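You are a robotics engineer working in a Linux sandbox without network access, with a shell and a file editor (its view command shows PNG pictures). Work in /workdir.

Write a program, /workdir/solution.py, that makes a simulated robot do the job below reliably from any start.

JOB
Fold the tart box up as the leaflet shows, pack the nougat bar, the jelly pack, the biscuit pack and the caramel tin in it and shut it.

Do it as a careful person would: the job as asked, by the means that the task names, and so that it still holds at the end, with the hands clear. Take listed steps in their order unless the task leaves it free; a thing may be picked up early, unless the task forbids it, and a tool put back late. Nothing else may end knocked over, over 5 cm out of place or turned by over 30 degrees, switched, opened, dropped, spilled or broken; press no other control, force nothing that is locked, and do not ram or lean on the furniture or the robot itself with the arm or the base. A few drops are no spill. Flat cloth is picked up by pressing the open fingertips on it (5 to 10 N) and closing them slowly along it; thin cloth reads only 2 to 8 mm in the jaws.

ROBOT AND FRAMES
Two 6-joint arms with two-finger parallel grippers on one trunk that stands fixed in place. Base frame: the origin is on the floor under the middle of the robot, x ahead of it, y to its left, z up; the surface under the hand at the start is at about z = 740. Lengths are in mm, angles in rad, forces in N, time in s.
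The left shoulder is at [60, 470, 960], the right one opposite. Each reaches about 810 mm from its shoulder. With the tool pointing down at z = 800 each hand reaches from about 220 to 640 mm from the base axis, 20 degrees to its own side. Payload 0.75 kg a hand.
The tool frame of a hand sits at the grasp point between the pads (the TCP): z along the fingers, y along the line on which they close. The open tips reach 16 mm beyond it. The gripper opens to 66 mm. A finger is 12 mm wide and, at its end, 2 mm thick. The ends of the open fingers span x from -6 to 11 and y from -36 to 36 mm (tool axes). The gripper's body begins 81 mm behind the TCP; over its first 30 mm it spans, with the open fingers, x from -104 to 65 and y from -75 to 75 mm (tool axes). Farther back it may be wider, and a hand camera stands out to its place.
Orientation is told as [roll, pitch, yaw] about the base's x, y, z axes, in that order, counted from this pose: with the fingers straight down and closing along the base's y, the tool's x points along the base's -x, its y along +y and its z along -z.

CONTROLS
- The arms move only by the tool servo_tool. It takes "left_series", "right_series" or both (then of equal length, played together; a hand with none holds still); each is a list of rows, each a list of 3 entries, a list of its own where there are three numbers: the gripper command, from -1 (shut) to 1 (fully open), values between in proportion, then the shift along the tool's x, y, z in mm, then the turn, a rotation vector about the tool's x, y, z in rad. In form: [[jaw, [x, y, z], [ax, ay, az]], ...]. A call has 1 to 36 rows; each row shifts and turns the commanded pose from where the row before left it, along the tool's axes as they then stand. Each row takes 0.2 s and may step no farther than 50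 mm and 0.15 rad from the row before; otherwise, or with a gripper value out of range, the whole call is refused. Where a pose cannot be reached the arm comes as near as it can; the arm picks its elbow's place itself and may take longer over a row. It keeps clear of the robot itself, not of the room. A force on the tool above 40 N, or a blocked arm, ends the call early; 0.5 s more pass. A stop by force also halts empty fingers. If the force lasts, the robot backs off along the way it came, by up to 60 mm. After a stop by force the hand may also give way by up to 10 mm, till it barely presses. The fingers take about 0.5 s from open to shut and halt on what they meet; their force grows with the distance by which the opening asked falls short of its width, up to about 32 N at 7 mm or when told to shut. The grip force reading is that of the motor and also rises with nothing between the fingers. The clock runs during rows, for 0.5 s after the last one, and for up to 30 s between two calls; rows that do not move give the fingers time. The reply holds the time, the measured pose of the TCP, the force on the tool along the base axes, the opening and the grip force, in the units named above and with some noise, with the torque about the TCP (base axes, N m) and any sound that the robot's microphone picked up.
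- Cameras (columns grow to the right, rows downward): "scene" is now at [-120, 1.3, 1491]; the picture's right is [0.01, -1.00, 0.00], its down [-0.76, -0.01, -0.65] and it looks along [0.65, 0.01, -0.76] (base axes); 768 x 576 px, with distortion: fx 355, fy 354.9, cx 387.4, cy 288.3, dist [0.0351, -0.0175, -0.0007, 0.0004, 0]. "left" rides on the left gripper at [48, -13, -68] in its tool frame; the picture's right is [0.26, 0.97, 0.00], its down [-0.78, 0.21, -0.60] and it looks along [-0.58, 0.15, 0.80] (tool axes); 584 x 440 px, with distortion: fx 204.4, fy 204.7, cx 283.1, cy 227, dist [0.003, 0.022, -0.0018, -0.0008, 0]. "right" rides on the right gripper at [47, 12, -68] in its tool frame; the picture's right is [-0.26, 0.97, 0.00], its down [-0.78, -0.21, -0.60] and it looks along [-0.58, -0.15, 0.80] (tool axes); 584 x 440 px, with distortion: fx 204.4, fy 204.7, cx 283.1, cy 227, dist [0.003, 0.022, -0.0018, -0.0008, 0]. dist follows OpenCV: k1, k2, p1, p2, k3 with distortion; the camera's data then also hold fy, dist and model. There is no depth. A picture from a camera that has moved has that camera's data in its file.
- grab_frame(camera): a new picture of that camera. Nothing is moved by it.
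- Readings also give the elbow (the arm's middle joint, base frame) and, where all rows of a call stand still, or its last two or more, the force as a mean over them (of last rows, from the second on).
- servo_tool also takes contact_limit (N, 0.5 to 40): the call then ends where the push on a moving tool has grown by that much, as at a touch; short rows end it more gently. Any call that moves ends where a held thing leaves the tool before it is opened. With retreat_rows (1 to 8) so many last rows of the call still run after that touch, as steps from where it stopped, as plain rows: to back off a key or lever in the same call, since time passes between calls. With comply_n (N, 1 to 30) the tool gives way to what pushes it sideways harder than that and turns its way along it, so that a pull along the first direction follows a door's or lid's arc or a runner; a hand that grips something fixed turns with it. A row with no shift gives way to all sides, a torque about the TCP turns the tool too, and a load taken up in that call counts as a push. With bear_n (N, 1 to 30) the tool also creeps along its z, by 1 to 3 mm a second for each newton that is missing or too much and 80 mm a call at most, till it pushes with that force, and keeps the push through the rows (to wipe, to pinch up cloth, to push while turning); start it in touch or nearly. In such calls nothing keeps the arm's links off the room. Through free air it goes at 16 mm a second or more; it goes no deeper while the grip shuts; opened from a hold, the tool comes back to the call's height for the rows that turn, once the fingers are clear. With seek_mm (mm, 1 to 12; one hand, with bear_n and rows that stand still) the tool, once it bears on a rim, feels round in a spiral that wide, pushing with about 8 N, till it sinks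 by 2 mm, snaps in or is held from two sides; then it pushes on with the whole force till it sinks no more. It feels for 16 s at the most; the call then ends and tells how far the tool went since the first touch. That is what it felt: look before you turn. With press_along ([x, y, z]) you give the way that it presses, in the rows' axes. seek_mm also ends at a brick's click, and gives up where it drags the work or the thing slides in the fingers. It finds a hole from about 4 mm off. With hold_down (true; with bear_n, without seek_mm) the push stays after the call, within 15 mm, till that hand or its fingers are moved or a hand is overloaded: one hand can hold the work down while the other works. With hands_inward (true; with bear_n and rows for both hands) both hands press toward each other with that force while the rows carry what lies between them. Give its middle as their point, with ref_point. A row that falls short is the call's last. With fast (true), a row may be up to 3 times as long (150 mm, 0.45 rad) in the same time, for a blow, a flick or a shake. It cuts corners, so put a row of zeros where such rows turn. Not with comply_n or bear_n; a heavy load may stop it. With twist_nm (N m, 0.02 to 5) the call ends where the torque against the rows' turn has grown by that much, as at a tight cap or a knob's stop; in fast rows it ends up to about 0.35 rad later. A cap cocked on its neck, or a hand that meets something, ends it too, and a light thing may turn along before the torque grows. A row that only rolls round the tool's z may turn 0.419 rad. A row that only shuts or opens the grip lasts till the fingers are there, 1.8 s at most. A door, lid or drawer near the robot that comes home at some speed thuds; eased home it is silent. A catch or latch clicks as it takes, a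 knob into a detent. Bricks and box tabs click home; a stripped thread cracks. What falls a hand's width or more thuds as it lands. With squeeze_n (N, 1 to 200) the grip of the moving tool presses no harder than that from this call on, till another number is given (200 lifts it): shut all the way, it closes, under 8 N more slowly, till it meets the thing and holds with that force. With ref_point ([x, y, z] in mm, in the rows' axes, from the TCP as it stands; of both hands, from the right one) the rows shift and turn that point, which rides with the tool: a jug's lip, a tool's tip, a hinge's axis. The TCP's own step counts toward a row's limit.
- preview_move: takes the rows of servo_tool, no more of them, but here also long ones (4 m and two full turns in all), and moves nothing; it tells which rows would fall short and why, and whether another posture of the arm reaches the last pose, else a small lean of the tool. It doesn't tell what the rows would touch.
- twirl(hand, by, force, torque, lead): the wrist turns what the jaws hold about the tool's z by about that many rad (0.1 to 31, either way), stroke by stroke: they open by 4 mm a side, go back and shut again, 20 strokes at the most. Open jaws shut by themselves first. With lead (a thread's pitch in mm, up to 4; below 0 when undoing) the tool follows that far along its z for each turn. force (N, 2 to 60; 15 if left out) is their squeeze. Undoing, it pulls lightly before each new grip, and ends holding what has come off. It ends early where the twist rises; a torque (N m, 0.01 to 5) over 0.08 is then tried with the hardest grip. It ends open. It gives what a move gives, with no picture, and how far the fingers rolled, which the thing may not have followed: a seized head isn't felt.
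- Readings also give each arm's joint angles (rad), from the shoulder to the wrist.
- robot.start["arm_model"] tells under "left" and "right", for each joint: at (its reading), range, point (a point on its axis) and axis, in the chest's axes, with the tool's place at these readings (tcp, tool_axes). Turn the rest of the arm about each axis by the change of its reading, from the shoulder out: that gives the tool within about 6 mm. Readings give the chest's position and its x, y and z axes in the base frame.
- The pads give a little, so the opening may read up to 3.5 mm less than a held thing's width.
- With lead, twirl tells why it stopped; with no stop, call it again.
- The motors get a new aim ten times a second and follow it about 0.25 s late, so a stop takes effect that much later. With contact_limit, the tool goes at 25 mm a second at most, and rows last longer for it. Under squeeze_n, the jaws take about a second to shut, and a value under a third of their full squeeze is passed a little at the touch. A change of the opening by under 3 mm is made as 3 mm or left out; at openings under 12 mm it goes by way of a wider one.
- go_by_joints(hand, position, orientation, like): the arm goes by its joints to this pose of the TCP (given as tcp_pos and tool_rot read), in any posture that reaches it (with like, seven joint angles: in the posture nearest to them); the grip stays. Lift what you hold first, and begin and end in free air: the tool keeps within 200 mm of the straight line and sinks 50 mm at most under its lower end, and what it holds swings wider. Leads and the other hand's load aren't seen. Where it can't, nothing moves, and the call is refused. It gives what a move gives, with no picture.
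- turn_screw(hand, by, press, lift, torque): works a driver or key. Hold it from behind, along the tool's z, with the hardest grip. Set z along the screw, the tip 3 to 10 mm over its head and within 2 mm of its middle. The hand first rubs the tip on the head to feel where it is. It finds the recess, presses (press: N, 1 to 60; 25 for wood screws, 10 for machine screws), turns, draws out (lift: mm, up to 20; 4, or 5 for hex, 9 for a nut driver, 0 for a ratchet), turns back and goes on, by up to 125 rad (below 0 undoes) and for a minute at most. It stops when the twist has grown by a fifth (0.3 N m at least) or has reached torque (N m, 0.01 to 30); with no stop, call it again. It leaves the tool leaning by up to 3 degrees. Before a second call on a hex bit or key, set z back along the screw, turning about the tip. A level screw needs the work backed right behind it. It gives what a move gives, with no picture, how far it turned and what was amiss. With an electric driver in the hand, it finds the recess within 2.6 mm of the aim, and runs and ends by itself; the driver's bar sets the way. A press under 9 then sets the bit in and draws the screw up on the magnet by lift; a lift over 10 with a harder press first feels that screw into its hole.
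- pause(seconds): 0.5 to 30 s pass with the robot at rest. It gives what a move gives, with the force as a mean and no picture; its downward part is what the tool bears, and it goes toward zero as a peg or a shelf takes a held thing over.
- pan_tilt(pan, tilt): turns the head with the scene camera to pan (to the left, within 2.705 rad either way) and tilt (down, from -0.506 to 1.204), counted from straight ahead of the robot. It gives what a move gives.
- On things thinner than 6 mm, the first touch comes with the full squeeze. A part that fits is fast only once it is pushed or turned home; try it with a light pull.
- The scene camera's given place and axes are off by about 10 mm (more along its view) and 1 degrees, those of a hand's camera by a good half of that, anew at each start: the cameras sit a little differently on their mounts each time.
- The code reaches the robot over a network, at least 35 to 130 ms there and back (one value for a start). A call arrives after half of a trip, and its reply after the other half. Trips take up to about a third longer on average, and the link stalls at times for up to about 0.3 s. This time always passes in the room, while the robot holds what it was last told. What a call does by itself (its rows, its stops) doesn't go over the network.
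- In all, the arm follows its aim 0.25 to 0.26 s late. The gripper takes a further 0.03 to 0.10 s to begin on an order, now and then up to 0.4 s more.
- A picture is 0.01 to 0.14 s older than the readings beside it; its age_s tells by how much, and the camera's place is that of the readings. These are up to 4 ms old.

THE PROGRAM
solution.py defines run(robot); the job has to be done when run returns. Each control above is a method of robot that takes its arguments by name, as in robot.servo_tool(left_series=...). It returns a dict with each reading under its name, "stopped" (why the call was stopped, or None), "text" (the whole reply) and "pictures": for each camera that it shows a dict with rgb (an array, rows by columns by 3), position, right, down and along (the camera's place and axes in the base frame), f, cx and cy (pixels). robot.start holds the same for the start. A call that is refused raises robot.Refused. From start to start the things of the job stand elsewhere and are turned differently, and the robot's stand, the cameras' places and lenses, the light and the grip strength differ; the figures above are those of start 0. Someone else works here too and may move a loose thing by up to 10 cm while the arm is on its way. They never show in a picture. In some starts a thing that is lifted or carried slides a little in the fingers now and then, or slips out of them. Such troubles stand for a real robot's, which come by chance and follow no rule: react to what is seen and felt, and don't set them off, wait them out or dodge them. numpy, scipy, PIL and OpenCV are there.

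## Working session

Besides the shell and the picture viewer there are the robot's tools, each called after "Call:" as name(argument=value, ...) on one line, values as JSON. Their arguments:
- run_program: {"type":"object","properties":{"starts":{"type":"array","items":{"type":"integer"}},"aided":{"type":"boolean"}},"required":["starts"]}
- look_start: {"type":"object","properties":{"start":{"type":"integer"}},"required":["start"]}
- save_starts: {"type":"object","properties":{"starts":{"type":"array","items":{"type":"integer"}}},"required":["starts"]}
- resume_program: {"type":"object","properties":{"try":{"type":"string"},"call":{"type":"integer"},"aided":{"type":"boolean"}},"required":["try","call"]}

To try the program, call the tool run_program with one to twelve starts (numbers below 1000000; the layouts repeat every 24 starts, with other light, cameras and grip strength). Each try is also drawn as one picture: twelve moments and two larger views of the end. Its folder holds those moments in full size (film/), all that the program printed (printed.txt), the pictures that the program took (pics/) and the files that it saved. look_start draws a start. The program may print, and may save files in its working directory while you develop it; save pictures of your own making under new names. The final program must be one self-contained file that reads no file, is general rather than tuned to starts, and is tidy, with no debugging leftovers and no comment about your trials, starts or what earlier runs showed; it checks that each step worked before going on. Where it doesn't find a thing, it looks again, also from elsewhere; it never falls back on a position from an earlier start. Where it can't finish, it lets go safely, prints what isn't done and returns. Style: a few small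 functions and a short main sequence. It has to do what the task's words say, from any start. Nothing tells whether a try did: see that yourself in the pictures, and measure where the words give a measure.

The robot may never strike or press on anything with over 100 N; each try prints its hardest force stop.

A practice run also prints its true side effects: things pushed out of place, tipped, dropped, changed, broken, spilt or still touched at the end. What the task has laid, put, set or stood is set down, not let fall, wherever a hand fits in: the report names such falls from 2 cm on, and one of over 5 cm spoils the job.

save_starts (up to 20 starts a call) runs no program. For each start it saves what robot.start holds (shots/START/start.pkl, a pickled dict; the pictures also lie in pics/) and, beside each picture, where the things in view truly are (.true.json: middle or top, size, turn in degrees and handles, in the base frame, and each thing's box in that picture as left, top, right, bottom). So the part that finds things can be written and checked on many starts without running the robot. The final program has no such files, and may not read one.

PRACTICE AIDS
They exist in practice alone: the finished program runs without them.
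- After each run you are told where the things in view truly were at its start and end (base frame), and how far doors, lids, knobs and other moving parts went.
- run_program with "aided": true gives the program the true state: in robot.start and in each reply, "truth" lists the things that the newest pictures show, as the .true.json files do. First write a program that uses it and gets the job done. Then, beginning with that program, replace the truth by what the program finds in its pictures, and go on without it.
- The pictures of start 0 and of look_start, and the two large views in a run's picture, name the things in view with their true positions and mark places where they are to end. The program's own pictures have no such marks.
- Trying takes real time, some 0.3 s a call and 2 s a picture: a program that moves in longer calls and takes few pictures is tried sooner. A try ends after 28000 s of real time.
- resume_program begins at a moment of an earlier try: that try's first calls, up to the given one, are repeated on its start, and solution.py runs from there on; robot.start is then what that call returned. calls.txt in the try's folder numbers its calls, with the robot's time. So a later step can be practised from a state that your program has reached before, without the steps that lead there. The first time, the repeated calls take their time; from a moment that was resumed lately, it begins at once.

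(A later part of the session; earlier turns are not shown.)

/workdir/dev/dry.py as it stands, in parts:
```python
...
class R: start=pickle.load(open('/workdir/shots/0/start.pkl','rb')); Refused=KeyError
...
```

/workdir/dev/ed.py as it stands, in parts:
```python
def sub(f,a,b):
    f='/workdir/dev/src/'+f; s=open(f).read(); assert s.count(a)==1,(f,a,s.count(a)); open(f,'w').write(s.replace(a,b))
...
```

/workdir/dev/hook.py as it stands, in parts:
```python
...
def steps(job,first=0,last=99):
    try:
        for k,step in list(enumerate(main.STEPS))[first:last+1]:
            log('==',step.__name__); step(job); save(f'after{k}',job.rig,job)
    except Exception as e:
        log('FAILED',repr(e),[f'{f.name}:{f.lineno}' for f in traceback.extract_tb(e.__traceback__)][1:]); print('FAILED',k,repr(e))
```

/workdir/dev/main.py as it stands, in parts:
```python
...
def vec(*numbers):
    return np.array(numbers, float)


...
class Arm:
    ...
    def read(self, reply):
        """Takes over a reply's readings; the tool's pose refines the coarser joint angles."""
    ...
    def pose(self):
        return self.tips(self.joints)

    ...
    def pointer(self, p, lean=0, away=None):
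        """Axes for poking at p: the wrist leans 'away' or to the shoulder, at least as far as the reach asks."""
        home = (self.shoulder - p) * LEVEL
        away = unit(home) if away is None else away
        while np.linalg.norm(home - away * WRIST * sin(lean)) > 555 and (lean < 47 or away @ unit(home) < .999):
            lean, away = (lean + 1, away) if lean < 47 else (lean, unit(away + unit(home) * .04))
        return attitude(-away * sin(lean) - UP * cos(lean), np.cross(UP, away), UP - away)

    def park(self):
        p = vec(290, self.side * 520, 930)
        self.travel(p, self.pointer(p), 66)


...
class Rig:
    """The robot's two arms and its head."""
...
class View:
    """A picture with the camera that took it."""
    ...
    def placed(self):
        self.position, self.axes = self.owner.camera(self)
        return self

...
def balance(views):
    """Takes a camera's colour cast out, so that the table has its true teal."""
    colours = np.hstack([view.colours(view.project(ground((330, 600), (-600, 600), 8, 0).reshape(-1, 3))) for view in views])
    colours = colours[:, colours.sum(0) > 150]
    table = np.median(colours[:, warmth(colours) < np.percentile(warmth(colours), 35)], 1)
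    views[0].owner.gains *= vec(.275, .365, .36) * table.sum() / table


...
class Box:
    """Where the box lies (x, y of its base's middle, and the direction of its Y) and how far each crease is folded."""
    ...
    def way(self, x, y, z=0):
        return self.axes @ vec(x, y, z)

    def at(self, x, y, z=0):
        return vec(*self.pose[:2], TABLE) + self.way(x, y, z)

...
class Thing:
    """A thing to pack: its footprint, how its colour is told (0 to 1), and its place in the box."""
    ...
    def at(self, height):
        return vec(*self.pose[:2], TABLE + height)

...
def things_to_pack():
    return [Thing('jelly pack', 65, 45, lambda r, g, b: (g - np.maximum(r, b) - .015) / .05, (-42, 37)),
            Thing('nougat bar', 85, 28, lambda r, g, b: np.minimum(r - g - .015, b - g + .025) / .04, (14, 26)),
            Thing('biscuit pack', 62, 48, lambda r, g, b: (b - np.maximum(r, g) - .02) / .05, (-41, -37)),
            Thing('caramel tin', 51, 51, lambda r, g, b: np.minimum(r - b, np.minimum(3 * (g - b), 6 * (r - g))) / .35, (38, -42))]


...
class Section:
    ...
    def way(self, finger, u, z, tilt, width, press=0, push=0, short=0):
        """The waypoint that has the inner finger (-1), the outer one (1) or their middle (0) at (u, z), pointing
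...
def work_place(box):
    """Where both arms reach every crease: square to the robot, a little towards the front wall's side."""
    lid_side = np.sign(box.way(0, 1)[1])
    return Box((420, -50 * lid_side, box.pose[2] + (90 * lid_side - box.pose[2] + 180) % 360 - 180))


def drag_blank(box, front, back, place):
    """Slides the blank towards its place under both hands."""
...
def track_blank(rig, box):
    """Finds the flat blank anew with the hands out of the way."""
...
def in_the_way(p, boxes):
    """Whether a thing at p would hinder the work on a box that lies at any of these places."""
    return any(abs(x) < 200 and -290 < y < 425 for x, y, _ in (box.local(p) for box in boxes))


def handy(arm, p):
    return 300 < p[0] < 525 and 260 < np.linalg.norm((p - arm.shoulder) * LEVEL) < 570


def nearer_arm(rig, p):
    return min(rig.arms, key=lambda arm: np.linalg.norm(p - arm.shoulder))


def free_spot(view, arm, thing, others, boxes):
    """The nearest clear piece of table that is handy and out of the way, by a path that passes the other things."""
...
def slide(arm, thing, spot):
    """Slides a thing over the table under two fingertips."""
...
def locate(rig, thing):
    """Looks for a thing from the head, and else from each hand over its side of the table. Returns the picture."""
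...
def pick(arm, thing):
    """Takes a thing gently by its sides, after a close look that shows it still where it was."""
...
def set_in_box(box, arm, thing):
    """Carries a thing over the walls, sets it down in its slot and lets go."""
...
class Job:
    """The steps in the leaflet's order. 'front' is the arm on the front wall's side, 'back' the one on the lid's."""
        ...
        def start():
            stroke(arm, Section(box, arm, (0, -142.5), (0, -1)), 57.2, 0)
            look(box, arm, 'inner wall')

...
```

```bash
cd /workdir; cat dev/src/h_pack.py dev/src/z_main.py; cat dev/hook.py; cat solution.py; cat dev/mk.sh dev/ed.py dev/mont.py
```

```text
# ---------------------------------------------------------------- making room, and packing

def work_place(box):
    """Where both arms reach every crease: square to the robot, a little towards the front wall's side."""
    lid_side = np.sign(box.way(0, 1)[1])
    return Box((420, -50 * lid_side, box.pose[2] + (90 * lid_side - box.pose[2] + 180) % 360 - 180))


def drag_blank(box, front, back, place):
    """Slides the blank towards its place under both hands."""
    spots = {front: -110, back: 130}

    def ways(arm, poses, z):
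        return [(p, arm.pointer(p, 25)) for p in (Box(pose).at(0, spots[arm], z) for pose in poses)]

    for arm in spots:
        arm.travel(*ways(arm, [box.pose], 0)[0], 40, 70)
    rig, poses = front.rig, np.linspace(box.pose, place.pose, 8)[1:]
    rig.play({arm: arm.line(ways(arm, [box.pose], 15) + ways(arm, [box.pose], 5) + [(None, None, None, -UP * 8)], 12) for arm in spots})
    rig.play({arm: arm.line([way for pose in poses for way in ways(arm, [pose], 5)], 40) for arm in spots})
    rig.play({arm: arm.line([(None, None, None, NO_LOAD)] + ways(arm, [place.pose], 90)) for arm in spots})


def track_blank(rig, box):
    """Finds the flat blank anew with the hands out of the way."""
    for arm in rig.arms:
        arm.park()
    view = rig.view(rig.head)
    found = find_blank(view)
    if not found:
        raise Failed('the blank is out of sight')
    box.pose[:] = found.pose
    for reach in (5, 3, 2):
        adjust([box.outline_term(view, reach)], [(box.pose, box.pose.copy(), vec(10, 10, 3))], .7)


def in_the_way(p, boxes):
    """Whether a thing at p would hinder the work on a box that lies at any of these places."""
    return any(abs(x) < 200 and -290 < y < 425 for x, y, _ in (box.local(p) for box in boxes))


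def handy(arm, p):
    return 300 < p[0] < 525 and 260 < np.linalg.norm((p - arm.shoulder) * LEVEL) < 570


def nearer_arm(rig, p):
    return min(rig.arms, key=lambda arm: np.linalg.norm(p - arm.shoulder))


def free_spot(view, arm, thing, others, boxes):
    """The nearest clear piece of table that is handy and out of the way, by a path that passes the other things."""
    def cost(spot):
        path = np.linspace(thing.at(0), spot, 20)
        near = [np.linalg.norm(path - other.at(0), axis=1) for other in others]
        bare = is_table(view.colours(view.project(spot + vec(*[(45 * cos(a), 45 * sin(a), 0) for a in range(0, 360, 30)]))))
        return (np.linalg.norm(spot - thing.at(0)) + 100 * (1 - bare.mean()) * (np.linalg.norm(spot - thing.at(0)) > 90)
                + sum(10 * max(0, 80 - gaps.min()) + 10 * max(0, 110 - gaps[-1]) for gaps in near)
                + 100 * sum(abs(x) < 165 and -230 < y < 385 for x, y, _ in boxes[0].local(path)) + 1000 * in_the_way(spot, boxes))
    return min((vec(x, arm.side * y, TABLE) for x in range(370, 491, 30) for y in range(380, 521, 35)), key=cost)


def slide(arm, thing, spot):
    """Slides a thing over the table under two fingertips."""
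    def way(p, z):
        lean = np.clip((np.linalg.norm((p - arm.shoulder) * LEVEL) - 400) / 8, 0, 35)
        return p + UP * (z + 5 * sin(lean)), arm.pointer(p, lean)

    start = thing.at(0)
    arm.travel(*way(start, 18), 16, 70)
    arm.go(way(start, 28), way(start, 21), way(start, 18), (None, None, None, -UP * 4), step=20)
    arm.go(*[way(p, 18) for p in np.linspace(start, spot, 6)[1:]], step=20)
    arm.go((None, None, None, NO_LOAD), way(spot, 90))


def locate(rig, thing):
    """Looks for a thing from the head, and else from each hand over its side of the table. Returns the picture."""
    view = rig.view(rig.head)
    if thing.find(view):
        return view
    for x, y in ((400, 60), (400, 300), (500, 450)):
        for arm in rig.arms:
            p = vec(x, arm.side * y, TABLE + 190)
            arm.travel(p, arm.pointer(p), 66)
            view = rig.view(arm)
            arm.park()
            if thing.find(view, p[:2], (170, 170)):
                return view
    raise Failed(f'the {thing.name} was not found')


def make_room(rig, things, boxes):
    """Brings every thing within easy reach and out of the blank's way."""
    def misplaced():
        return [thing for thing in things
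                if in_the_way(thing.at(0), boxes) or not handy(nearer_arm(rig, thing.at(0)), thing.at(0))]

    def step():
        thing = misplaced()[0]
        arm = nearer_arm(rig, thing.at(0))
        try:
            slide(arm, thing, free_spot(rig.view(rig.head), arm, thing, [t for t in things if t is not thing], boxes))
        finally:
            arm.park()
            for thing in things:
                locate(rig, thing)

    for thing in things:
        locate(rig, thing)
    persist(rig, 'make room', lambda: not misplaced(), step, 12)


def above(arm, thing, height):
    """The waypoint over a thing from which the jaws close across its width."""
    p, radial = thing.at(height), unit((thing.at(0) - arm.shoulder) * LEVEL)
    along = radial if thing.length == thing.width else vec(cos(thing.pose[2]), sin(thing.pose[2]), 0)
    return p, arm.pointer(p, 0, -along * np.sign(along @ radial))


def pick(arm, thing):
    """Takes a thing gently by its sides, after a close look that shows it still where it was."""
    for _ in range(4):
        expected = thing.at(0)
        arm.travel(*above(arm, thing, 95), 66)
        if not thing.find(arm.rig.view(arm), expected[:2], (110, 110)):
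            raise Failed(f'the {thing.name} is gone')
        if np.linalg.norm(thing.at(0) - expected) < 20:
            break
    if not handy(arm, thing.at(0) + vec(*np.clip(400 - thing.pose[:1], -25, 25), 0, 0)):
        raise Failed(f'the {thing.name} is out of easy reach')
    arm.go(above(arm, thing, 50), above(arm, thing, 25), above(arm, thing, 6), step=15)
    arm.go((None, None, 0), (), (), (), squeeze_n=5)
    check_grip(arm, thing)


def check_grip(arm, thing):
    if not -7 < arm.width - thing.width < 5:
        raise Failed(f'the {thing.name} is not in the fingers')


def set_in_box(box, arm, thing):
    """Carries a thing over the walls, sets it down in its slot and lets go."""
    p = box.at(thing.slot[0], 2 + thing.slot[1] * np.sign(box.way(0, 1)[1]), THICKNESS + 5)
    away = box.way(0, 1) * np.sign(box.way(0, 1)[1]) * arm.side
    lean = next(a for a in range(40) if a == 39 or np.linalg.norm((p - arm.shoulder) * LEVEL + away * WRIST * sin(a)) < 585)
    R = attitude(-away * sin(lean) - UP * cos(lean), np.cross(UP, away), -away)
    arm.travel(p, R, 0, 82)
    check_grip(arm, thing)
    arm.go((p + UP * 20,), (p,), step=12)
    check_grip(arm, thing)
    arm.go((None, None, arm.width + 9), (), (), (p + UP * 90,), step=15, squeeze_n=200)
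    return p


def pack(rig, box, thing, others):
    def packed():
        x, y, _ = np.transpose(box.local(np.array([Box(thing.pose).at(*corner) for corner in thing.corners])))
        return abs(x).max() < 71 and abs(y - 2).max() < 73

    def step():
        arm = nearer_arm(rig, thing.at(0))
        try:
            pick(arm, thing)
            p = set_in_box(box, arm, thing)
            arm.go((None, None, 66))
            if not thing.find(rig.view(arm), p[:2], (15, 15)):
                thing.pose = vec(*p[:2], box.pose[2])
        except Failed:
            arm.go((None, None, 66), (), squeeze_n=200)
            arm.park()
            locate(rig, thing)
            raise

    persist(rig, f'pack the {thing.name}', packed, step, 5)


# ---------------------------------------------------------------- the job

class Job:
    """The steps in the leaflet's order. 'front' is the arm on the front wall's side, 'back' the one on the lid's."""

    def __init__(self, robot):
        self.rig, self.things = Rig(robot), things_to_pack()
        self.box = self.front = self.back = None

    def find_the_blank(self):
        rig = self.rig
        for arm in rig.arms:
            arm.park()
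        for pan, tilt in ((0, .95), (.2, .85), (-.2, 1.05)):
            rig.call('pan_tilt', pan=pan, tilt=tilt)
            view = rig.view(rig.head)
            balance([view])
            self.box = find_blank(view)
            if self.box:
                self.front, self.back = sorted(rig.arms, key=lambda arm: arm.side * self.box.way(0, 1)[1])
                return calibrate(rig, self.box, GLANCES[:8], 110, (80, 50, 30, 15, 6, 3))
        raise Failed('the blank was not found')

    def lay_out_the_work(self):
        rig, box, place = self.rig, self.box, work_place(self.box)

        def drag():
            try:
                drag_blank(box, self.front, self.back, work_place(box))
            finally:
                track_blank(rig, box)

        make_room(rig, self.things, [Box(pose) for pose in np.linspace(box.pose, place.pose, 4)])
        persist(rig, 'lay the blank square', lambda: (abs(box.pose - work_place(box).pose) < (7, 10, 3)).all(), drag, 6)
        calibrate(rig, box, GLANCES, 50, (15, 6, 3, 3))

    def fold_the_sides_up(self):
        box, arm = self.box, self.front
        hold(box, self.back, 175, 35, 25)
        look(box, arm)
        for side in ('near side', 'far side'):
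            lever_up(box, arm, side, 62)
            persist(self.rig, f'crease the {side}', lambda: box[side] > 86, lambda: press_over(box, arm, side, 152, 20))

    def fold_the_ears_in(self):
        box = self.box

        def fold(arm, end, y):
            for where, x in (('far', 1), ('near', -1)):
                ear = f'{where} {end} ear'

                def step():
                    swing_ear(box, arm, x, y)
                    look(box, arm, ear, where + ' side')
                persist(self.rig, f'fold the {ear} in', lambda: box[ear] > 76, step)

        fold(self.front, 'front', -1)
        hold(box, self.front, -20, 35, 15)
        look(box, self.back)
        fold(self.back, 'back', 1)

    def roll_the_front_wall(self):
        rig, box, arm = self.rig, self.box, self.front
        arm.rise()
        hold(box, self.back, 35, 38, 22)
        look(box, arm, 'near side', 'far side')

        def start():
            stroke(arm, Section(box, arm, (0, -142.5), (0, -1)), 57.2, 0)
            look(box, arm, 'inner wall')

        persist(rig, 'lift the inner wall', lambda: box['inner wall'] > 7, start, 4)
        for x in (1, -1):
            nudge_side(box, arm, x)
        look(box, arm, 'near side', 'far side')
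        roll_front(box, arm)
        look(box, arm, 'front wall', 'wall top', 'inner wall')
        press_tabs(box, arm, 24)
        look(box, arm, 'front wall', 'wall top', 'inner wall')

    def fold_the_wings_and_the_flap_up(self):
        box, arm = self.box, self.back
        arm.park()
        hold(box, self.front, 55, 35, 25)
        look(box, arm)
        for wing in ('near wing', 'far wing'):
            lever_up(box, arm, wing, 55)
            persist(self.rig, f'crease the {wing}', lambda: box[wing] > 87, lambda: press_over(box, arm, wing, 158, 11))
        lever_up(box, arm, 'flap', 62)

    def pack_the_things(self):
        for arm in self.rig.arms:
            arm.park()
        look(self.box, self.front)
        for thing in self.things:
            locate(self.rig, thing)
        for thing in self.things:
            pack(self.rig, self.box, thing, [other for other in self.things if other is not thing])
            for arm in self.rig.arms:
                arm.park()

    def shut_the_lid(self):
        box, front, back = self.box, self.front, self.back
        look(box, back, 'flap')
        hold_front_wall(box, front)
        look(box, back)
        lift_lid(box, back)
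        look(box, back, 'back wall', 'lid', 'flap')
        lower_lid(box, back)
        look(box, back, 'back wall', 'lid', 'flap')
        tuck_flap(box, front)
        back.go((back.goal[0] + box.way(0, 10, 5), None, 66, NO_LOAD), (back.goal[0] + box.way(0, 50, 70),))
        for arm in self.rig.arms:
            arm.park()
        self.rig.wait(10)
        look(box, back, 'back wall', 'lid', 'flap')


STEPS = (Job.find_the_blank, Job.lay_out_the_work, Job.fold_the_sides_up, Job.fold_the_ears_in, Job.roll_the_front_wall,
         Job.fold_the_wings_and_the_flap_up, Job.pack_the_things, Job.shut_the_lid)
"""Development only: truth, logging and resume points around main.py."""
import sys,pickle,glob,os,time,traceback; sys.path.insert(0,'/workdir/dev')
import main
from main import *
np.set_printoptions(precision=1,suppress=True,linewidth=220)
MID={'':(0,0),'back wall':(0,117.3),'front wall':(0,-117.3),'inner wall':(0,-174.6),'lid':(0,229.2),'lid flap':(0,336.7),'wall top':(0,-146.2),'left back ear':(-112,116.7),'right back ear':(112,116.7),'left front ear':(-112.1,-117.5),'right front ear':(112.1,-117.5),'left lid wing':(-101.9,232.7),'right lid wing':(101.9,232.7),'left side':(-112.2,0),'right side':(112.2,0)}
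class G: T={}; fresh={}; n=0; t=0; out=None; views=[]
def log(*a):
    if G.out is None: G.out=open('log.txt','w',buffering=1)
    print(f'[{G.n} {G.t:.0f}s]',*a,file=G.out)
def true_pose(T=None,fresh=None):
    T=T or G.T; fresh=fresh or G.fresh; b=T['tart box']; a=[];w=[]
    for k,m in MID.items():
        t=fresh.get(('tart box '+k).strip())
        if t and (not k or t['centre'][2]<743 and all(abs(T.get('tart box '+j,{}).get('now',0))<3 for j in MID if j and (j==k or (j[-4:]=='side' and k.endswith('ear') and j[0]==k[0])))): a.append(m); w.append(t['centre'][:2])
    a=np.array(a,float);w=np.array(w)
    if len(a)<3: return vec(*b['centre'][:2],b['yaw']+90)
    a0=a-a.mean(0); b0=w-w.mean(0); yaw=np.degrees(np.arctan2((a0[:,0]*b0[:,1]-a0[:,1]*b0[:,0]).sum(),(a0*b0).sum()))
    return vec(*(w.mean(0)-np.array([[cos(yaw),-sin(yaw)],[sin(yaw),cos(yaw)]])@a.mean(0)),yaw+90)
def tname(box,name):
    near,far=('left','right') if box.way(0,1)[1]>0 else ('right','left')
    return 'tart box '+name.replace('near',near).replace('far',far).replace('wing','lid wing').replace('flap','lid flap')
def true_angles(box,T=None): return np.array([(T or G.T).get(tname(box,n),{}).get('now',0.) for n in NAMES])
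def off(box): d=box.pose-true_pose(); d[2]=(d[2]+180)%360-180; return d
def state(box):
    b=G.T.get('tart box'); sh=lambda k:''.join(w[0] for w in k.split()) if ' ' in k else k
    if not b: return ''
    return f"box {b['centre'][0]:.0f},{b['centre'][1]:.0f},{b['centre'][2]:.0f} {b['yaw']:.0f} t{b['tilt']} "+' '.join(f"{sh(n)}{'=' if tname(box,n) in G.fresh else '~'}{a:.0f}" for n,a in zip(NAMES,true_angles(box)) if abs(a)>.9)
_call=Rig.call
def call(s,control,**a):
    G.n+=1; r=_call(s,control,**a); G.t=r.get('time_s',G.t); G.reply=r
    if 'truth' in r: G.fresh={t['name']:t for t in r['truth']}; G.T.update(G.fresh)
    ex=[l[:170] for l in r.get('text','').split('\n') if not l.startswith(('time_s','left_','right_','chest','head pan','stops so far')) and 'joints allow' not in l and l and 'left_tcp_pos' in r and 'picture' not in l]
    if ex: log('  !!',ex)
    return r
Rig.call=call
def save(tag,rig,*things):
    robot,rig.robot=rig.robot,None
    pickle.dump((rig,things,G.T,G.n),open(tag+'.pkl','wb')); rig.robot=robot; log('SAVED',tag)
def load(robot,tag,*runs):
    """Finds the saved state that belongs to this resumed start."""
    for run in runs:
        for f in glob.glob(f'/workdir/runs/{run}*/{tag}.pkl'):
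            rig,things,T,n=pickle.load(open(f,'rb'))
            if all(np.linalg.norm(a.reading[0]-robot.start[a.name+'_tcp_pos'])<1.5 for a in rig.arms):
                rig.robot=robot; G.T,G.n=T,n; G.fresh=dict(T); return (rig,*things)
    raise Exception('no saved state')
def pack_view(v):
    return dict(jpg=cv2.imencode('.png',np.clip(v.rgb+.5,0,255).astype(np.uint8))[1],name=v.owner.name,position=v.position,axes=v.axes,focal=v.focal,centre=v.centre,dist=v.dist,gains=v.owner.gains.copy())
def to_mine(p):
    """A true pose in the program's own frame."""
    t0,m0=G.T['_gauge']; d=m0[2]-t0[2]; return vec(*(m0[:2]+np.array([[cos(d),-sin(d)],[sin(d),cos(d)]])@(p[:2]-t0[:2])),p[2]+d)
def wrap(name,before=None,after=None):
    f=getattr(main,name)
    def g(*a,**k):
        if before: before(*a,**k)
        r=f(*a,**k)
        if after: after(r,*a,**k)
        return r
    setattr(main,name,g)
def _cal(m,rig,box,views,scene,reaches):
    if 'tart box' in G.T:
        t=true_pose(); t[2]=box.pose[2]-off(box)[2]; G.T['_gauge']=t,box.pose.copy()
    log('fit',len(m),'%.2f'%np.median(abs(m)),[len(v) for v in views.values()],'off',off(box) if 'tart box' in G.T else '',*[np.r_[np.degrees(a.errors[:6]),a.errors[6:9]] for a in rig.arms])
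wrap('fit_errors',after=_cal)
wrap('track_blank',after=lambda r,rig,box:log('blank',box.pose))
wrap('slide',before=lambda arm,t,spot:log('slide',t.name,t.pose,spot[:2]))
wrap('check_grip',before=lambda arm,t:log('grip',t.name,arm.width,arm.grip))
_find=Thing.find
def find(s,view,*a):
    ok=_find(s,view,*a); t=G.T.get(s.name)
    if view.owner.name!='scene' or not ok: log('find',s.name,view.owner.name,'%.2f'%s.score,s.pose if ok else None,'true',(to_mine(vec(*t['centre'][:2],t['yaw'])),t['centre'][2],t.get('tilt')) if t else '')
    return ok
Thing.find=find
def truth_look(box,arm,*panels):
    rig=arm.rig; fresh={}; views=[]
    for o in (rig.head,*rig.arms): views.append(rig.view(o)); fresh.update(G.fresh)
    G.fresh=fresh; before=box.pose.copy(),box.angles.copy()
    p=to_mine(true_pose()); p[2]=box.pose[2]+(p[2]-box.pose[2]+180)%360-180
    if G.T['tart box']['tilt']<2: box.pose[:]=p
    box.angles[:]=true_angles(box)
    pickle.dump(dict(views=[pack_view(v) for v in views],arm=arm.name,panels=panels,before=before,pose=box.pose.copy(),angles=box.angles.copy(),fresh=[tname(box,n) in fresh for n in NAMES]),open(f'look{G.n:03d}.pkl','wb'))
    log(state(box))
_stroke=main.stroke
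def stroke(arm,S,length,angle):
    G.trace=[]
    try: _stroke(arm,S,length,angle)
    finally: log(f'stroke {angle:.0f} p{S.pitch}',' '.join(G.trace[2:-1])); G.trace=None
main.stroke=stroke; G.trace=None
_go=Arm.go
def go(s,*a,**k):
    _go(s,*a,**k)
    if G.trace is not None: G.trace.append(f'w{s.width:.0f}/g{s.grip:.0f}')
Arm.go=go
def _print(*a): log('PRINT',*a)
main.print=_print
def steps(job,first=0,last=99):
    try:
        for k,step in list(enumerate(main.STEPS))[first:last+1]:
            log('==',step.__name__); step(job); save(f'after{k}',job.rig,job)
    except Exception as e:
        log('FAILED',repr(e),[f'{f.name}:{f.lineno}' for f in traceback.extract_tb(e.__traceback__)][1:]); print('FAILED',k,repr(e))
import sys; sys.path.insert(0,'/workdir/dev')
from hook import *
_fit=main.fit_errors; K=[]
def fit(rig,box,views,scene,reaches):
    for v in [scene]+[v for a in views for v in views[a]]: v.rgb=v.rgb.astype(np.float16)
    save(f'cal{len(K)}',rig,box,views,scene,true_pose()); K.append(1)
    for v in [scene]+[v for a in views for v in views[a]]: v.rgb=v.rgb.astype(np.float32)
    t=time.time(); m=_fit(rig,box,views,scene,reaches); log('fit',len(m),'%.2f'%np.median(abs(m)),[len(v) for v in views.values()],'off',off(box),'%.0fs'%(time.time()-t),*[np.r_[np.degrees(a.errors[:6]),a.errors[6:9]] for a in rig.arms])
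main.fit_errors=fit
def run(robot):
    rig=Rig(robot); box=survey(rig); log('scene',off(box))
    calibrate(rig,box,GLANCES[:6],110,(80,50,30,15,6,3))
    calibrate(rig,box,GLANCES,50,(15,6,3,3))
    for arm in rig.arms:
        end=np.sign(box.way(0,1)[1])*arm.side
        for x,y,lean in ((-60,100,0),(60,130,35)):
            p=box.at(x,78+end*(280-y),3); R=arm.pointer(p,lean); arm.travel(p,R,0,50); arm.go((p+UP*12,),(p+UP*8,)); out=[]
            for z in (6,4,2,0,-2,-4,-6):
                arm.go((p+UP*z,)); out.append(arm.pose[0][2]-743)
            log(arm.name,lean,np.array(out))
        arm.park()
#!/bin/sh
cat /workdir/dev/src/[a-z]_*.py > /workdir/dev/main.py
def sub(f,a,b):
    f='/workdir/dev/src/'+f; s=open(f).read(); assert s.count(a)==1,(f,a,s.count(a)); open(f,'w').write(s.replace(a,b))
def cut(f,a,b,new):
    f='/workdir/dev/src/'+f; s=open(f).read(); i=s.index(a); j=s.index(b,i+1) if b else len(s); open(f,'w').write(s[:i]+new+s[j:])
import cv2,numpy as np,sys,glob,os
# mont.py run cols scale [filter] [from] [to]
run,cols,sc=sys.argv[1],int(sys.argv[2]),float(sys.argv[3])
flt=sys.argv[4] if len(sys.argv)>4 else ''
lo=int(sys.argv[5]) if len(sys.argv)>5 else 1; hi=int(sys.argv[6]) if len(sys.argv)>6 else 99999
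d=sorted(glob.glob(f'runs/{run}*'))[-1]
fs=sorted([f for f in glob.glob(d+'/pics/*.png') if any(k in os.path.basename(f) for k in flt.split(',')) and lo<=int(os.path.basename(f).split('_')[0])<=hi],key=lambda f:int(os.path.basename(f).split('_')[0]))
ims=[]
for f in fs:
    im=cv2.imread(f)
    if 'scene' in f:
        x0,y0,w=[int(v) for v in os.environ.get('CROP','192,144,384').split(',')]
        im=cv2.resize(im[y0:y0+w*3//4,x0:x0+w],(584,440),interpolation=cv2.INTER_CUBIC)
    else: im=cv2.rotate(im,cv2.ROTATE_180)
    im=cv2.resize(im,None,fx=sc,fy=sc,interpolation=cv2.INTER_AREA if sc<1 else cv2.INTER_CUBIC)
    cv2.putText(im,os.path.basename(f)[:-4],(5,18),0,0.6,(0,0,255),2); ims.append(im)
while len(ims)%cols: ims.append(ims[0]*0)
cv2.imwrite('view/a.png',np.vstack([np.hstack(ims[i:i+cols]) for i in range(0,len(ims),cols)]))
print(len(fs))
```

```bash
cd /workdir; sh dev/mk.sh; cat > solution.py <<'E'
import sys; sys.path.insert(0,'/workdir/dev')
from hook import *
main.look=truth_look
def run(robot): steps(Job(robot))
E
```

```text
(no output)
```

Call:
run_program(starts=[0,2,5,19], aided=true)

```text
start 0: the program ran to its end; ended at 51 s after 29 calls; force stops 0; side effects: none; picture: runs/082_start0/film.png
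truly, at the start (base frame, mm): tart box middle [458.0, 90.0, 741.0], turned 4.0 degrees; nougat bar middle [407.0, 524.0, 749.0], turned -177.0 degrees; tart box inside top [458.0, 92.0, 743.0], turned 4.0 degrees; jelly pack middle [594.0, 523.0, 749.0], turned -63.0 degrees; biscuit pack middle [632.0, -351.0, 749.0], turned 68.0 degrees; caramel tin middle [473.0, -312.0, 749.0], turned 2.0 degrees; tart box left back ear middle [339.0, 199.0, 741.0], turned to 0.0 degrees (shut 90.0, open 0.0); tart box left lid wing middle [341.0, 315.0, 741.0], turned to 0.0 degrees (shut 90.0, open 0.0); tart box back wall middle [450.0, 207.0, 741.0], turned to -0.0 degrees (shut 90.0, open 0.0); tart box lid middle [443.0, 319.0, 741.0], turned to 0.0 degrees (shut 90.0, open 0.0); tart box left front ear middle [354.0, -35.0, 741.0], turned to -0.0 degrees (shut 90.0, open 0.0); tart box inner wall middle [470.0, -84.0, 741.0], turned to 0.0 degrees (shut 90.0, open 0.0); tart box wall top middle [468.0, -56.0, 741.0], turned to -0.0 degrees (shut 90.0, open 0.0); tart box front wall middle [466.0, -27.0, 741.0], turned to -0.0 degrees (shut 90.0, open 0.0); tart box left side middle [346.0, 82.0, 741.0], turned to 0.0 degrees (shut 90.0, open 0.0); tart box lid flap middle [435.0, 426.0, 741.0], turned to 0.0 degrees (shut 90.0, open 0.0)
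truly, at the end (base frame, mm): tart box middle [458.0, 90.0, 741.0], turned 4.0 degrees; nougat bar middle [407.0, 524.0, 749.0], turned -177.0 degrees; tart box inside top [458.0, 92.0, 743.0], turned 4.0 degrees; jelly pack middle [594.0, 523.0, 749.0], turned -63.0 degrees; biscuit pack middle [632.0, -351.0, 749.0], turned 68.0 degrees; caramel tin middle [473.0, -312.0, 749.0], turned 2.0 degrees; tart box lid flap middle [435.0, 426.0, 741.0], turned to 0.0 degrees (shut 90.0, open 0.0); tart box left lid wing middle [341.0, 315.0, 741.0], turned to 0.0 degrees (shut 90.0, open 0.0); tart box lid middle [443.0, 319.0, 741.0], turned to 0.0 degrees (shut 90.0, open 0.0); tart box right lid wing middle [544.0, 329.0, 741.0], turned to 0.0 degrees (shut 90.0, open 0.0); tart box left back ear middle [339.0, 199.0, 741.0], turned to 0.0 degrees (shut 90.0, open 0.0); tart box back wall middle [450.0, 207.0, 741.0], turned to -0.0 degrees (shut 90.0, open 0.0)
truly, parts that move: tart box left back ear turns from 90 (shut) to 0 (open) degrees: 0 at the start, 0 to 0 on the way, 0 at the end; tart box left lid wing turns from 90 (shut) to 0 (open) degrees: 0 at the start, 0 to 0 on the way, 0 at the end; tart box back wall turns from 90 (shut) to 0 (open) degrees: -0 at the start, -0 to -0 on the way, -0 at the end; tart box lid turns from 90 (shut) to 0 (open) degrees: 0 at the start, 0 to 0 on the way, 0 at the end; tart box left front ear turns from 90 (shut) to 0 (open) degrees: -0 at the start, -0 to -0 on the way, -0 at the end; tart box inner wall turns from 90 (shut) to 0 (open) degrees: 0 at the start, 0 to 0 on the way, 0 at the end; tart box wall top turns from 90 (shut) to 0 (open) degrees: -0 at the start, -0 to -0 on the way, -0 at the end; tart box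 front wall turns from 90 (shut) to 0 (open) degrees: -0 at the start, -0 to -0 on the way, -0 at the end
FAILED 0 AttributeError("Can't get local object 'things_to_pack.<locals>.<lambda>'")

start 2: the program ran to its end; ended at 68 s after 33 calls; force stops 0; side effects: none; picture: runs/082_start2/film.png
truly, at the start (base frame, mm): tart box middle [452.0, 146.0, 741.0], turned 163.0 degrees; nougat bar middle [346.0, 442.0, 749.0], turned -114.0 degrees; tart box inside top [451.0, 144.0, 743.0], turned 163.0 degrees; jelly pack middle [517.0, 403.0, 749.0], turned 106.0 degrees; biscuit pack middle [440.0, -291.0, 749.0], turned -106.0 degrees; caramel tin middle [543.0, -436.0, 749.0], turned 107.0 degrees; tart box lid middle [386.0, -74.0, 741.0], turned to 0.0 degrees (shut 90.0, open 0.0); tart box right lid wing middle [287.0, -47.0, 741.0], turned to 0.0 degrees (shut 90.0, open 0.0); tart box lid flap middle [355.0, -176.0, 741.0], turned to 0.0 degrees (shut 90.0, open 0.0); tart box wall top middle [494.0, 286.0, 741.0], turned to -0.0 degrees (shut 90.0, open 0.0); tart box inner wall middle [502.0, 313.0, 741.0], turned to 0.0 degrees (shut 90.0, open 0.0); tart box front wall middle [485.0, 258.0, 741.0], turned to -0.0 degrees (shut 90.0, open 0.0); tart box right front ear middle [378.0, 291.0, 741.0], turned to -0.0 degrees (shut 90.0, open 0.0); tart box left lid wing middle [482.0, -106.0, 741.0], turned to 0.0 degrees (shut 90.0, open 0.0); tart box back wall middle [418.0, 34.0, 741.0], turned to -0.0 degrees (shut 90.0, open 0.0); tart box right back ear middle [311.0, 66.0, 741.0], turned to 0.0 degrees (shut 90.0, open 0.0)
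truly, at the end (base frame, mm): tart box middle [452.0, 146.0, 741.0], turned 163.0 degrees; nougat bar middle [346.0, 442.0, 749.0], turned -114.0 degrees; tart box inside top [451.0, 144.0, 743.0], turned 163.0 degrees; jelly pack middle [517.0, 403.0, 749.0], turned 106.0 degrees; biscuit pack middle [440.0, -291.0, 749.0], turned -106.0 degrees; caramel tin middle [543.0, -436.0, 749.0], turned 107.0 degrees; tart box right front ear middle [378.0, 291.0, 741.0], turned to -0.0 degrees (shut 90.0, open 0.0); tart box inner wall middle [502.0, 313.0, 741.0], turned to 0.0 degrees (shut 90.0, open 0.0); tart box wall top middle [494.0, 286.0, 741.0], turned to -0.0 degrees (shut 90.0, open 0.0); tart box front wall middle [485.0, 258.0, 741.0], turned to -0.0 degrees (shut 90.0, open 0.0); tart box lid flap middle [355.0, -176.0, 741.0], turned to 0.0 degrees (shut 90.0, open 0.0); tart box right side middle [344.0, 178.0, 741.0], turned to 0.0 degrees (shut 90.0, open 0.0)
truly, parts that move: tart box lid turns from 90 (shut) to 0 (open) degrees: 0 at the start, 0 to 0 on the way, 0 at the end; tart box right lid wing turns from 90 (shut) to 0 (open) degrees: 0 at the start, 0 to 0 on the way, 0 at the end; tart box lid flap turns from 90 (shut) to 0 (open) degrees: 0 at the start, 0 to 0 on the way, 0 at the end; tart box wall top turns from 90 (shut) to 0 (open) degrees: -0 at the start, -0 to -0 on the way, -0 at the end; tart box inner wall turns from 90 (shut) to 0 (open) degrees: 0 at the start, 0 to 0 on the way, 0 at the end; tart box front wall turns from 90 (shut) to 0 (open) degrees: -0 at the start, -0 to -0 on the way, -0 at the end; tart box right front ear turns from 90 (shut) to 0 (open) degrees: -0 at the start, -0 to -0 on the way, -0 at the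 end; tart box left lid wing turns from 90 (shut) to 0 (open) degrees: 0 at the start, 0 to 0 on the way, 0 at the end
FAILED 0 AttributeError("Can't get local object 'things_to_pack.<locals>.<lambda>'")

start 5: the program ran to its end; ended at 66 s after 33 calls; force stops 0; side effects: none; picture: runs/082_start5/film.png
truly, at the start (base frame, mm): tart box middle [444.0, 1.0, 741.0], turned -166.0 degrees; nougat bar middle [320.0, 274.0, 749.0], turned -121.0 degrees; tart box inside top [444.0, 0.0, 743.0], turned -166.0 degrees; jelly pack middle [499.0, 262.0, 749.0], turned 6.0 degrees; biscuit pack middle [505.0, -462.0, 749.0], turned -2.0 degrees; caramel tin middle [343.0, -436.0, 749.0], turned 125.0 degrees; tart box right front ear middle [306.0, 88.0, 741.0], turned to -0.0 degrees (shut 90.0, open 0.0); tart box front wall middle [415.0, 115.0, 741.0], turned to -0.0 degrees (shut 90.0, open 0.0); tart box wall top middle [408.0, 143.0, 741.0], turned to -0.0 degrees (shut 90.0, open 0.0); tart box right side middle [335.0, -26.0, 741.0], turned to 0.0 degrees (shut 90.0, open 0.0); tart box inner wall middle [401.0, 171.0, 741.0], turned to 0.0 degrees (shut 90.0, open 0.0); tart box left front ear middle [524.0, 142.0, 741.0], turned to -0.0 degrees (shut 90.0, open 0.0); tart box right lid wing middle [401.0, -249.0, 741.0], turned to 0.0 degrees (shut 90.0, open 0.0); tart box right back ear middle [363.0, -139.0, 741.0], turned to 0.0 degrees (shut 90.0, open 0.0); tart box left side middle [552.0, 28.0, 741.0], turned to 0.0 degrees (shut 90.0, open 0.0); tart box back wall middle [472.0, -113.0, 741.0], turned to -0.0 degrees (shut 90.0, open 0.0)
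truly, at the end (base frame, mm): tart box middle [444.0, 1.0, 741.0], turned -166.0 degrees; nougat bar middle [320.0, 274.0, 749.0], turned -121.0 degrees; tart box inside top [444.0, 0.0, 743.0], turned -166.0 degrees; jelly pack middle [499.0, 262.0, 749.0], turned 6.0 degrees; biscuit pack middle [505.0, -462.0, 749.0], turned -2.0 degrees; caramel tin middle [343.0, -436.0, 749.0], turned 125.0 degrees; tart box right lid wing middle [401.0, -249.0, 741.0], turned to 0.0 degrees (shut 90.0, open 0.0); tart box lid flap middle [525.0, -325.0, 741.0], turned to 0.0 degrees (shut 90.0, open 0.0); tart box lid middle [499.0, -221.0, 741.0], turned to 0.0 degrees (shut 90.0, open 0.0); tart box inner wall middle [401.0, 171.0, 741.0], turned to 0.0 degrees (shut 90.0, open 0.0); tart box right back ear middle [363.0, -139.0, 741.0], turned to 0.0 degrees (shut 90.0, open 0.0); tart box wall top middle [408.0, 143.0, 741.0], turned to -0.0 degrees (shut 90.0, open 0.0)
truly, parts that move: tart box right front ear turns from 90 (shut) to 0 (open) degrees: -0 at the start, -0 to -0 on the way, -0 at the end; tart box front wall turns from 90 (shut) to 0 (open) degrees: -0 at the start, -0 to -0 on the way, -0 at the end; tart box wall top turns from 90 (shut) to 0 (open) degrees: -0 at the start, -0 to -0 on the way, -0 at the end; tart box right side turns from 90 (shut) to 0 (open) degrees: 0 at the start, 0 to 0 on the way, 0 at the end; tart box inner wall turns from 90 (shut) to 0 (open) degrees: 0 at the start, 0 to 0 on the way, 0 at the end; tart box left front ear turns from 90 (shut) to 0 (open) degrees: -0 at the start, -0 to -0 on the way, -0 at the end; tart box right lid wing turns from 90 (shut) to 0 (open) degrees: 0 at the start, 0 to 0 on the way, 0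 at the end; tart box right back ear turns from 90 (shut) to 0 (open) degrees: 0 at the start, 0 to 0 on the way, 0 at the end
FAILED 0 AttributeError("Can't get local object 'things_to_pack.<locals>.<lambda>'")

start 19: the program ran to its end; ended at 65 s after 31 calls; force stops 0; side effects: none; picture: runs/082_start19/film.png
truly, at the start (base frame, mm): tart box middle [470.0, 46.0, 741.0], turned -1.0 degrees; nougat bar middle [563.0, 490.0, 749.0], turned -50.0 degrees; tart box inside top [470.0, 48.0, 743.0], turned -1.0 degrees; jelly pack middle [452.0, 492.0, 749.0], turned 114.0 degrees; biscuit pack middle [479.0, -322.0, 749.0], turned -164.0 degrees; caramel tin middle [675.0, -399.0, 749.0], turned 127.0 degrees; tart box left back ear middle [359.0, 164.0, 741.0], turned to 0.0 degrees (shut 90.0, open 0.0); tart box left lid wing middle [370.0, 280.0, 741.0], turned to 0.0 degrees (shut 90.0, open 0.0); tart box back wall middle [471.0, 163.0, 741.0], turned to -0.0 degrees (shut 90.0, open 0.0); tart box lid middle [472.0, 275.0, 741.0], turned to 0.0 degrees (shut 90.0, open 0.0); tart box left side middle [358.0, 47.0, 741.0], turned to 0.0 degrees (shut 90.0, open 0.0); tart box left front ear middle [356.0, -70.0, 741.0], turned to -0.0 degrees (shut 90.0, open 0.0); tart box inner wall middle [468.0, -128.0, 741.0], turned to 0.0 degrees (shut 90.0, open 0.0); tart box wall top middle [468.0, -100.0, 741.0], turned to -0.0 degrees (shut 90.0, open 0.0); tart box lid flap middle [473.0, 383.0, 741.0], turned to 0.0 degrees (shut 90.0, open 0.0); tart box front wall middle [468.0, -71.0, 741.0], turned to -0.0 degrees (shut 90.0, open 0.0)
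truly, at the end (base frame, mm): tart box middle [470.0, 46.0, 741.0], turned -1.0 degrees; nougat bar middle [563.0, 490.0, 749.0], turned -50.0 degrees; tart box inside top [470.0, 48.0, 743.0], turned -1.0 degrees; jelly pack middle [452.0, 492.0, 749.0], turned 114.0 degrees; biscuit pack middle [479.0, -322.0, 749.0], turned -164.0 degrees; caramel tin middle [675.0, -399.0, 749.0], turned 127.0 degrees; tart box lid flap middle [473.0, 383.0, 741.0], turned to 0.0 degrees (shut 90.0, open 0.0); tart box left lid wing middle [370.0, 280.0, 741.0], turned to 0.0 degrees (shut 90.0, open 0.0); tart box lid middle [472.0, 275.0, 741.0], turned to 0.0 degrees (shut 90.0, open 0.0); tart box left back ear middle [359.0, 164.0, 741.0], turned to 0.0 degrees (shut 90.0, open 0.0); tart box right lid wing middle [574.0, 278.0, 741.0], turned to 0.0 degrees (shut 90.0, open 0.0)
truly, parts that move: tart box left back ear turns from 90 (shut) to 0 (open) degrees: 0 at the start, 0 to 0 on the way, 0 at the end; tart box left lid wing turns from 90 (shut) to 0 (open) degrees: 0 at the start, 0 to 0 on the way, 0 at the end; tart box back wall turns from 90 (shut) to 0 (open) degrees: -0 at the start, -0 to -0 on the way, -0 at the end; tart box lid turns from 90 (shut) to 0 (open) degrees: 0 at the start, 0 to 0 on the way, 0 at the end; tart box left side turns from 90 (shut) to 0 (open) degrees: 0 at the start, 0 to 0 on the way, 0 at the end; tart box left front ear turns from 90 (shut) to 0 (open) degrees: -0 at the start, -0 to -0 on the way, -0 at the end; tart box inner wall turns from 90 (shut) to 0 (open) degrees: 0 at the start, 0 to 0 on the way, 0 at the end; tart box wall top turns from 90 (shut) to 0 (open) degrees: -0 at the start, -0 to -0 on the way, -0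 at the end
FAILED 0 AttributeError("Can't get local object 'things_to_pack.<locals>.<lambda>'")
```

```bash
cd /workdir; cat runs/082_*/log.txt | cut -c1-260; cat >> dev/hook.py <<'E'
def _gs(s): return {k:v for k,v in s.__dict__.items() if k!='tint'}
def _ss(s,d): s.__dict__.update(d); s.tint={t.name:t.tint for t in things_to_pack()}[s.name]
Thing.__getstate__=_gs; Thing.__setstate__=_ss
E
python3 -c "
import sys; sys.path.insert(0,'dev')
from hook import *
print(pickle.loads(pickle.dumps(things_to_pack()))[0].tint)"; cat dev/dry.py | head -60
```

```text
[0 0s] == find_the_blank
[29 51s] fit 1682 0.25 [5, 6] off [-0.6 -0.1  0.1] [-1.7 -0.1  0.1  4.3  0.2 -0.2  4.6  3.8 -5.4] [ 0.4  0.1 -0.1 -1.3  0.1 -2.9 -3.8  1.9  0.2]
[29 51s] FAILED AttributeError("Can't get local object 'things_to_pack.<locals>.<lambda>'") ['save:39']
[0 0s] == find_the_blank
[31 65s] fit 1911 0.28 [6, 6] off [ 2.5 -4.1 -0.9] [ 1.4  0.4 -0.5 -2.  -2.  -0.4  1.9  1.8  1.4] [-0.2 -0.   0.  -1.   0.7 -0.5 11.   8.7 -7.2]
[31 65s] FAILED AttributeError("Can't get local object 'things_to_pack.<locals>.<lambda>'") ['save:39']
[0 0s] == find_the_blank
[33 68s] fit 1739 0.31 [7, 6] off [0.3 2.5 0.1] [ 1.4  0.2  0.1 -4.6 -0.3  2.2  0.6 -4.1 -1.7] [-0.6  0.1 -0.1  2.3 -0.3  0.7 -5.3 -1.6  6. ]
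[33 68s] FAILED AttributeError("Can't get local object 'things_to_pack.<locals>.<lambda>'") ['save:39']
[0 0s] == find_the_blank
[33 66s] fit 2011 0.23 [7, 6] off [ 1.2 -6.1 -0.7] [-0.1 -0.1 -0.   2.4 -1.6  0.9  3.6 -1.2 -1.9] [-0.4  0.3 -0.2 -1.1  1.6 -0.2 -0.1  1.5  6.1]
[33 66s] FAILED AttributeError("Can't get local object 'things_to_pack.<locals>.<lambda>'") ['save:39']
<function things_to_pack.<locals>.<lambda> at 0x7f19c7494c20>
"""Kinematic dry run of the folding moves for both mirror cases."""
from main import *
import main,pickle,sys
np.set_printoptions(precision=2,suppress=True,linewidth=200)
class R: start=pickle.load(open('/workdir/shots/0/start.pkl','rb')); Refused=KeyError
low={}
def play(s,paths,**o):
    for a,p in paths.items():
        Q=np.array([a.aim]+[q for q,_,_ in p]); a.rows(p); a.joints=a.aim.copy(); a.width=max(a.opening,0); a.grip=5
        f=sys._getframe(1)
        while f.f_code.co_name in('go','travel','rise','park'): f=f.f_back
        k=f.f_code.co_name; d=max(np.linalg.norm(p-R[:,2]*215-a.shoulder) for p,R in map(a.tips,Q)); v=low.setdefault(k,[9,0,0,0]); v[:]=min(v[0],Q[:,4].min()),max(v[1],d),max(v[2],abs(np.diff(Q,axis=0)).max()),max(v[3],abs(Q[:,5]).max())
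Rig.play=play; Rig.wait=lambda s,t:0; main.look=lambda *a:0
for pose in ((420,50,-90),(420,-50,90),(428,40,-86),(428,60,-94),(412,60,-86),(412,40,-94)):
    rig=Rig(R); box=Box(pose); F,H=sorted(rig.arms,key=lambda a:a.side*box.way(0,1)[1]); F.park(); H.park(); low={}
    try:
        hold(box,H,175,35,25)
        for arm,names in ((F,('near side','far side')),(H,('near wing','far wing','flap'))):
            for n in names:
                for a in (0,16,31): stroke(arm,*crease_of(box,arm,n),a)
                box[n]=75; n=='flap' or press_over(box,arm,n,155,15)
        for x in (1,-1): swing_ear(box,F,x,-1); swing_ear(box,H,x,1); nudge_side(box,F,x)
        hold(box,H,35,38,22); hold(box,F,55,35,25); roll_front(box,F); press_tabs(box,F,24); hold_front_wall(box,F); lift_lid(box,H); lower_lid(box,H); tuck_flap(box,F)
    except Failed as e: print('FAILED',e)
    print(pose,*[f'{k}:{v[0]:.2f}/{v[1]:.0f}/{v[2]:.2f}' for k,v in low.items() if v[0]<.3 or v[1]>590 or v[2]>.3])
```

```bash
cd /workdir/dev; cat > dry2.py <<'E'
exec(open('dry.py').read().split('for pose in')[0])
rig=Rig(R); box=Box((458,90,94)); F,H=sorted(rig.arms,key=lambda a:a.side*box.way(0,1)[1]); F.park(); H.park()
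drag_blank(box,F,H,work_place(box))
v=View(R.start['pictures']['scene'],rig.head).placed(); balance([v]); Rig.view=lambda s,o:v
th=things_to_pack()
for t in th: locate(rig,t); print(t.name,t.pose)
boxes=[Box(p) for p in np.linspace(box.pose,work_place(box).pose,4)]
for t in th:
    a=nearer_arm(rig,t.at(0)); s=free_spot(v,a,t,[o for o in th if o is not t],boxes); print(t.name,in_the_way(t.at(0),boxes),handy(a,t.at(0)),s); slide(a,t,s); t.pose[:2]=s[:2]
    main.check_grip=lambda *a:0; pick(a,t); set_in_box(work_place(box),a,t); a.park()
track_blank(rig,box); print(box.pose,low)
E
python3 dry2.py
```

```text
jelly pack [583. 480. 116.]
nougat bar [399.5 484.5   0. ]
biscuit pack [ 609.5 -370.5   68. ]
caramel tin [ 456.  -330.5    0. ]
jelly pack True False [490. 520. 740.]Traceback (most recent call last):
  File "/workdir/dev/dry2.py", line 10, in <module>
    main.check_grip=lambda *a:0; pick(a,t); set_in_box(work_place(box),a,t); a.park()
                                 ~~~~^^^^^
  File "/workdir/dev/main.py", line 1043, in pick
    raise Failed(f'the {thing.name} is out of easy reach')
main.Failed: the jelly pack is out of easy reach
```

```bash
cd /workdir/dev; sed -i 's/main.check_grip=lambda \*a:0;/main.check_grip=lambda *a:0; t.find=lambda *a:True;/' dry2.py; python3 dry2.py
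```

```text
jelly pack [583. 480. 116.]
nougat bar [399.5 484.5   0. ]
biscuit pack [ 609.5 -370.5   68. ]
caramel tin [ 456.  -330.5    0. ]
jelly pack True False [490. 520. 740.]
nougat bar True True [370. 520. 740.]
biscuit pack False False [ 490. -450.  740.]
caramel tin True True [ 400. -380.  740.]
[447.79  68.61  93.26] {'<module>': [np.float64(1.165797011010788), np.float64(589.6371059870096), np.float64(0.07992755627279191), np.float64(0.9301681949798021)], 'drag_blank': [np.float64(0.17213701874182988), np.float64(517.0814234418549), np.float64(0.11727457672293573), np.float64(0.0009479264326826798)], 'slide': [np.float64(0.43042941517343564), np.float64(488.34478993657956), np.float64(0.08255897670377765), np.float64(0.0008702256324065745)], 'pick': [np.float64(0.5413686797806266), np.float64(442.0565794990699), np.float64(0.1257078185847344), np.float64(1.224304778757526)], 'set_in_box': [np.float64(0.5413686797806266), np.float64(589.6371059870096), np.float64(0.08668713469539902), np.float64(1.2242645885706551)], 'track_blank': [np.float64(1.165797011010788), np.float64(299.2974397414945), 0, np.float64(0.0008544011872045522)]}
```

```bash
cd /workdir/dev; python3 - <<'E'
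from ed import *
sub('g_moves.py' if False else 'h_pack.py',"arm.pointer(p, 25)) for p in","arm.pointer(p, 15, vec(0, arm.side, 0))) for p in")
E
sh mk.sh; python3 dry2.py | tail -1 | grep -o "'drag_blank[^]]*"
```

```text
'drag_blank': [np.float64(0.6721369933252772), np.float64(555.9903453330392), np.float64(0.13537091840773363), np.float64(1.3728728864950557)
```

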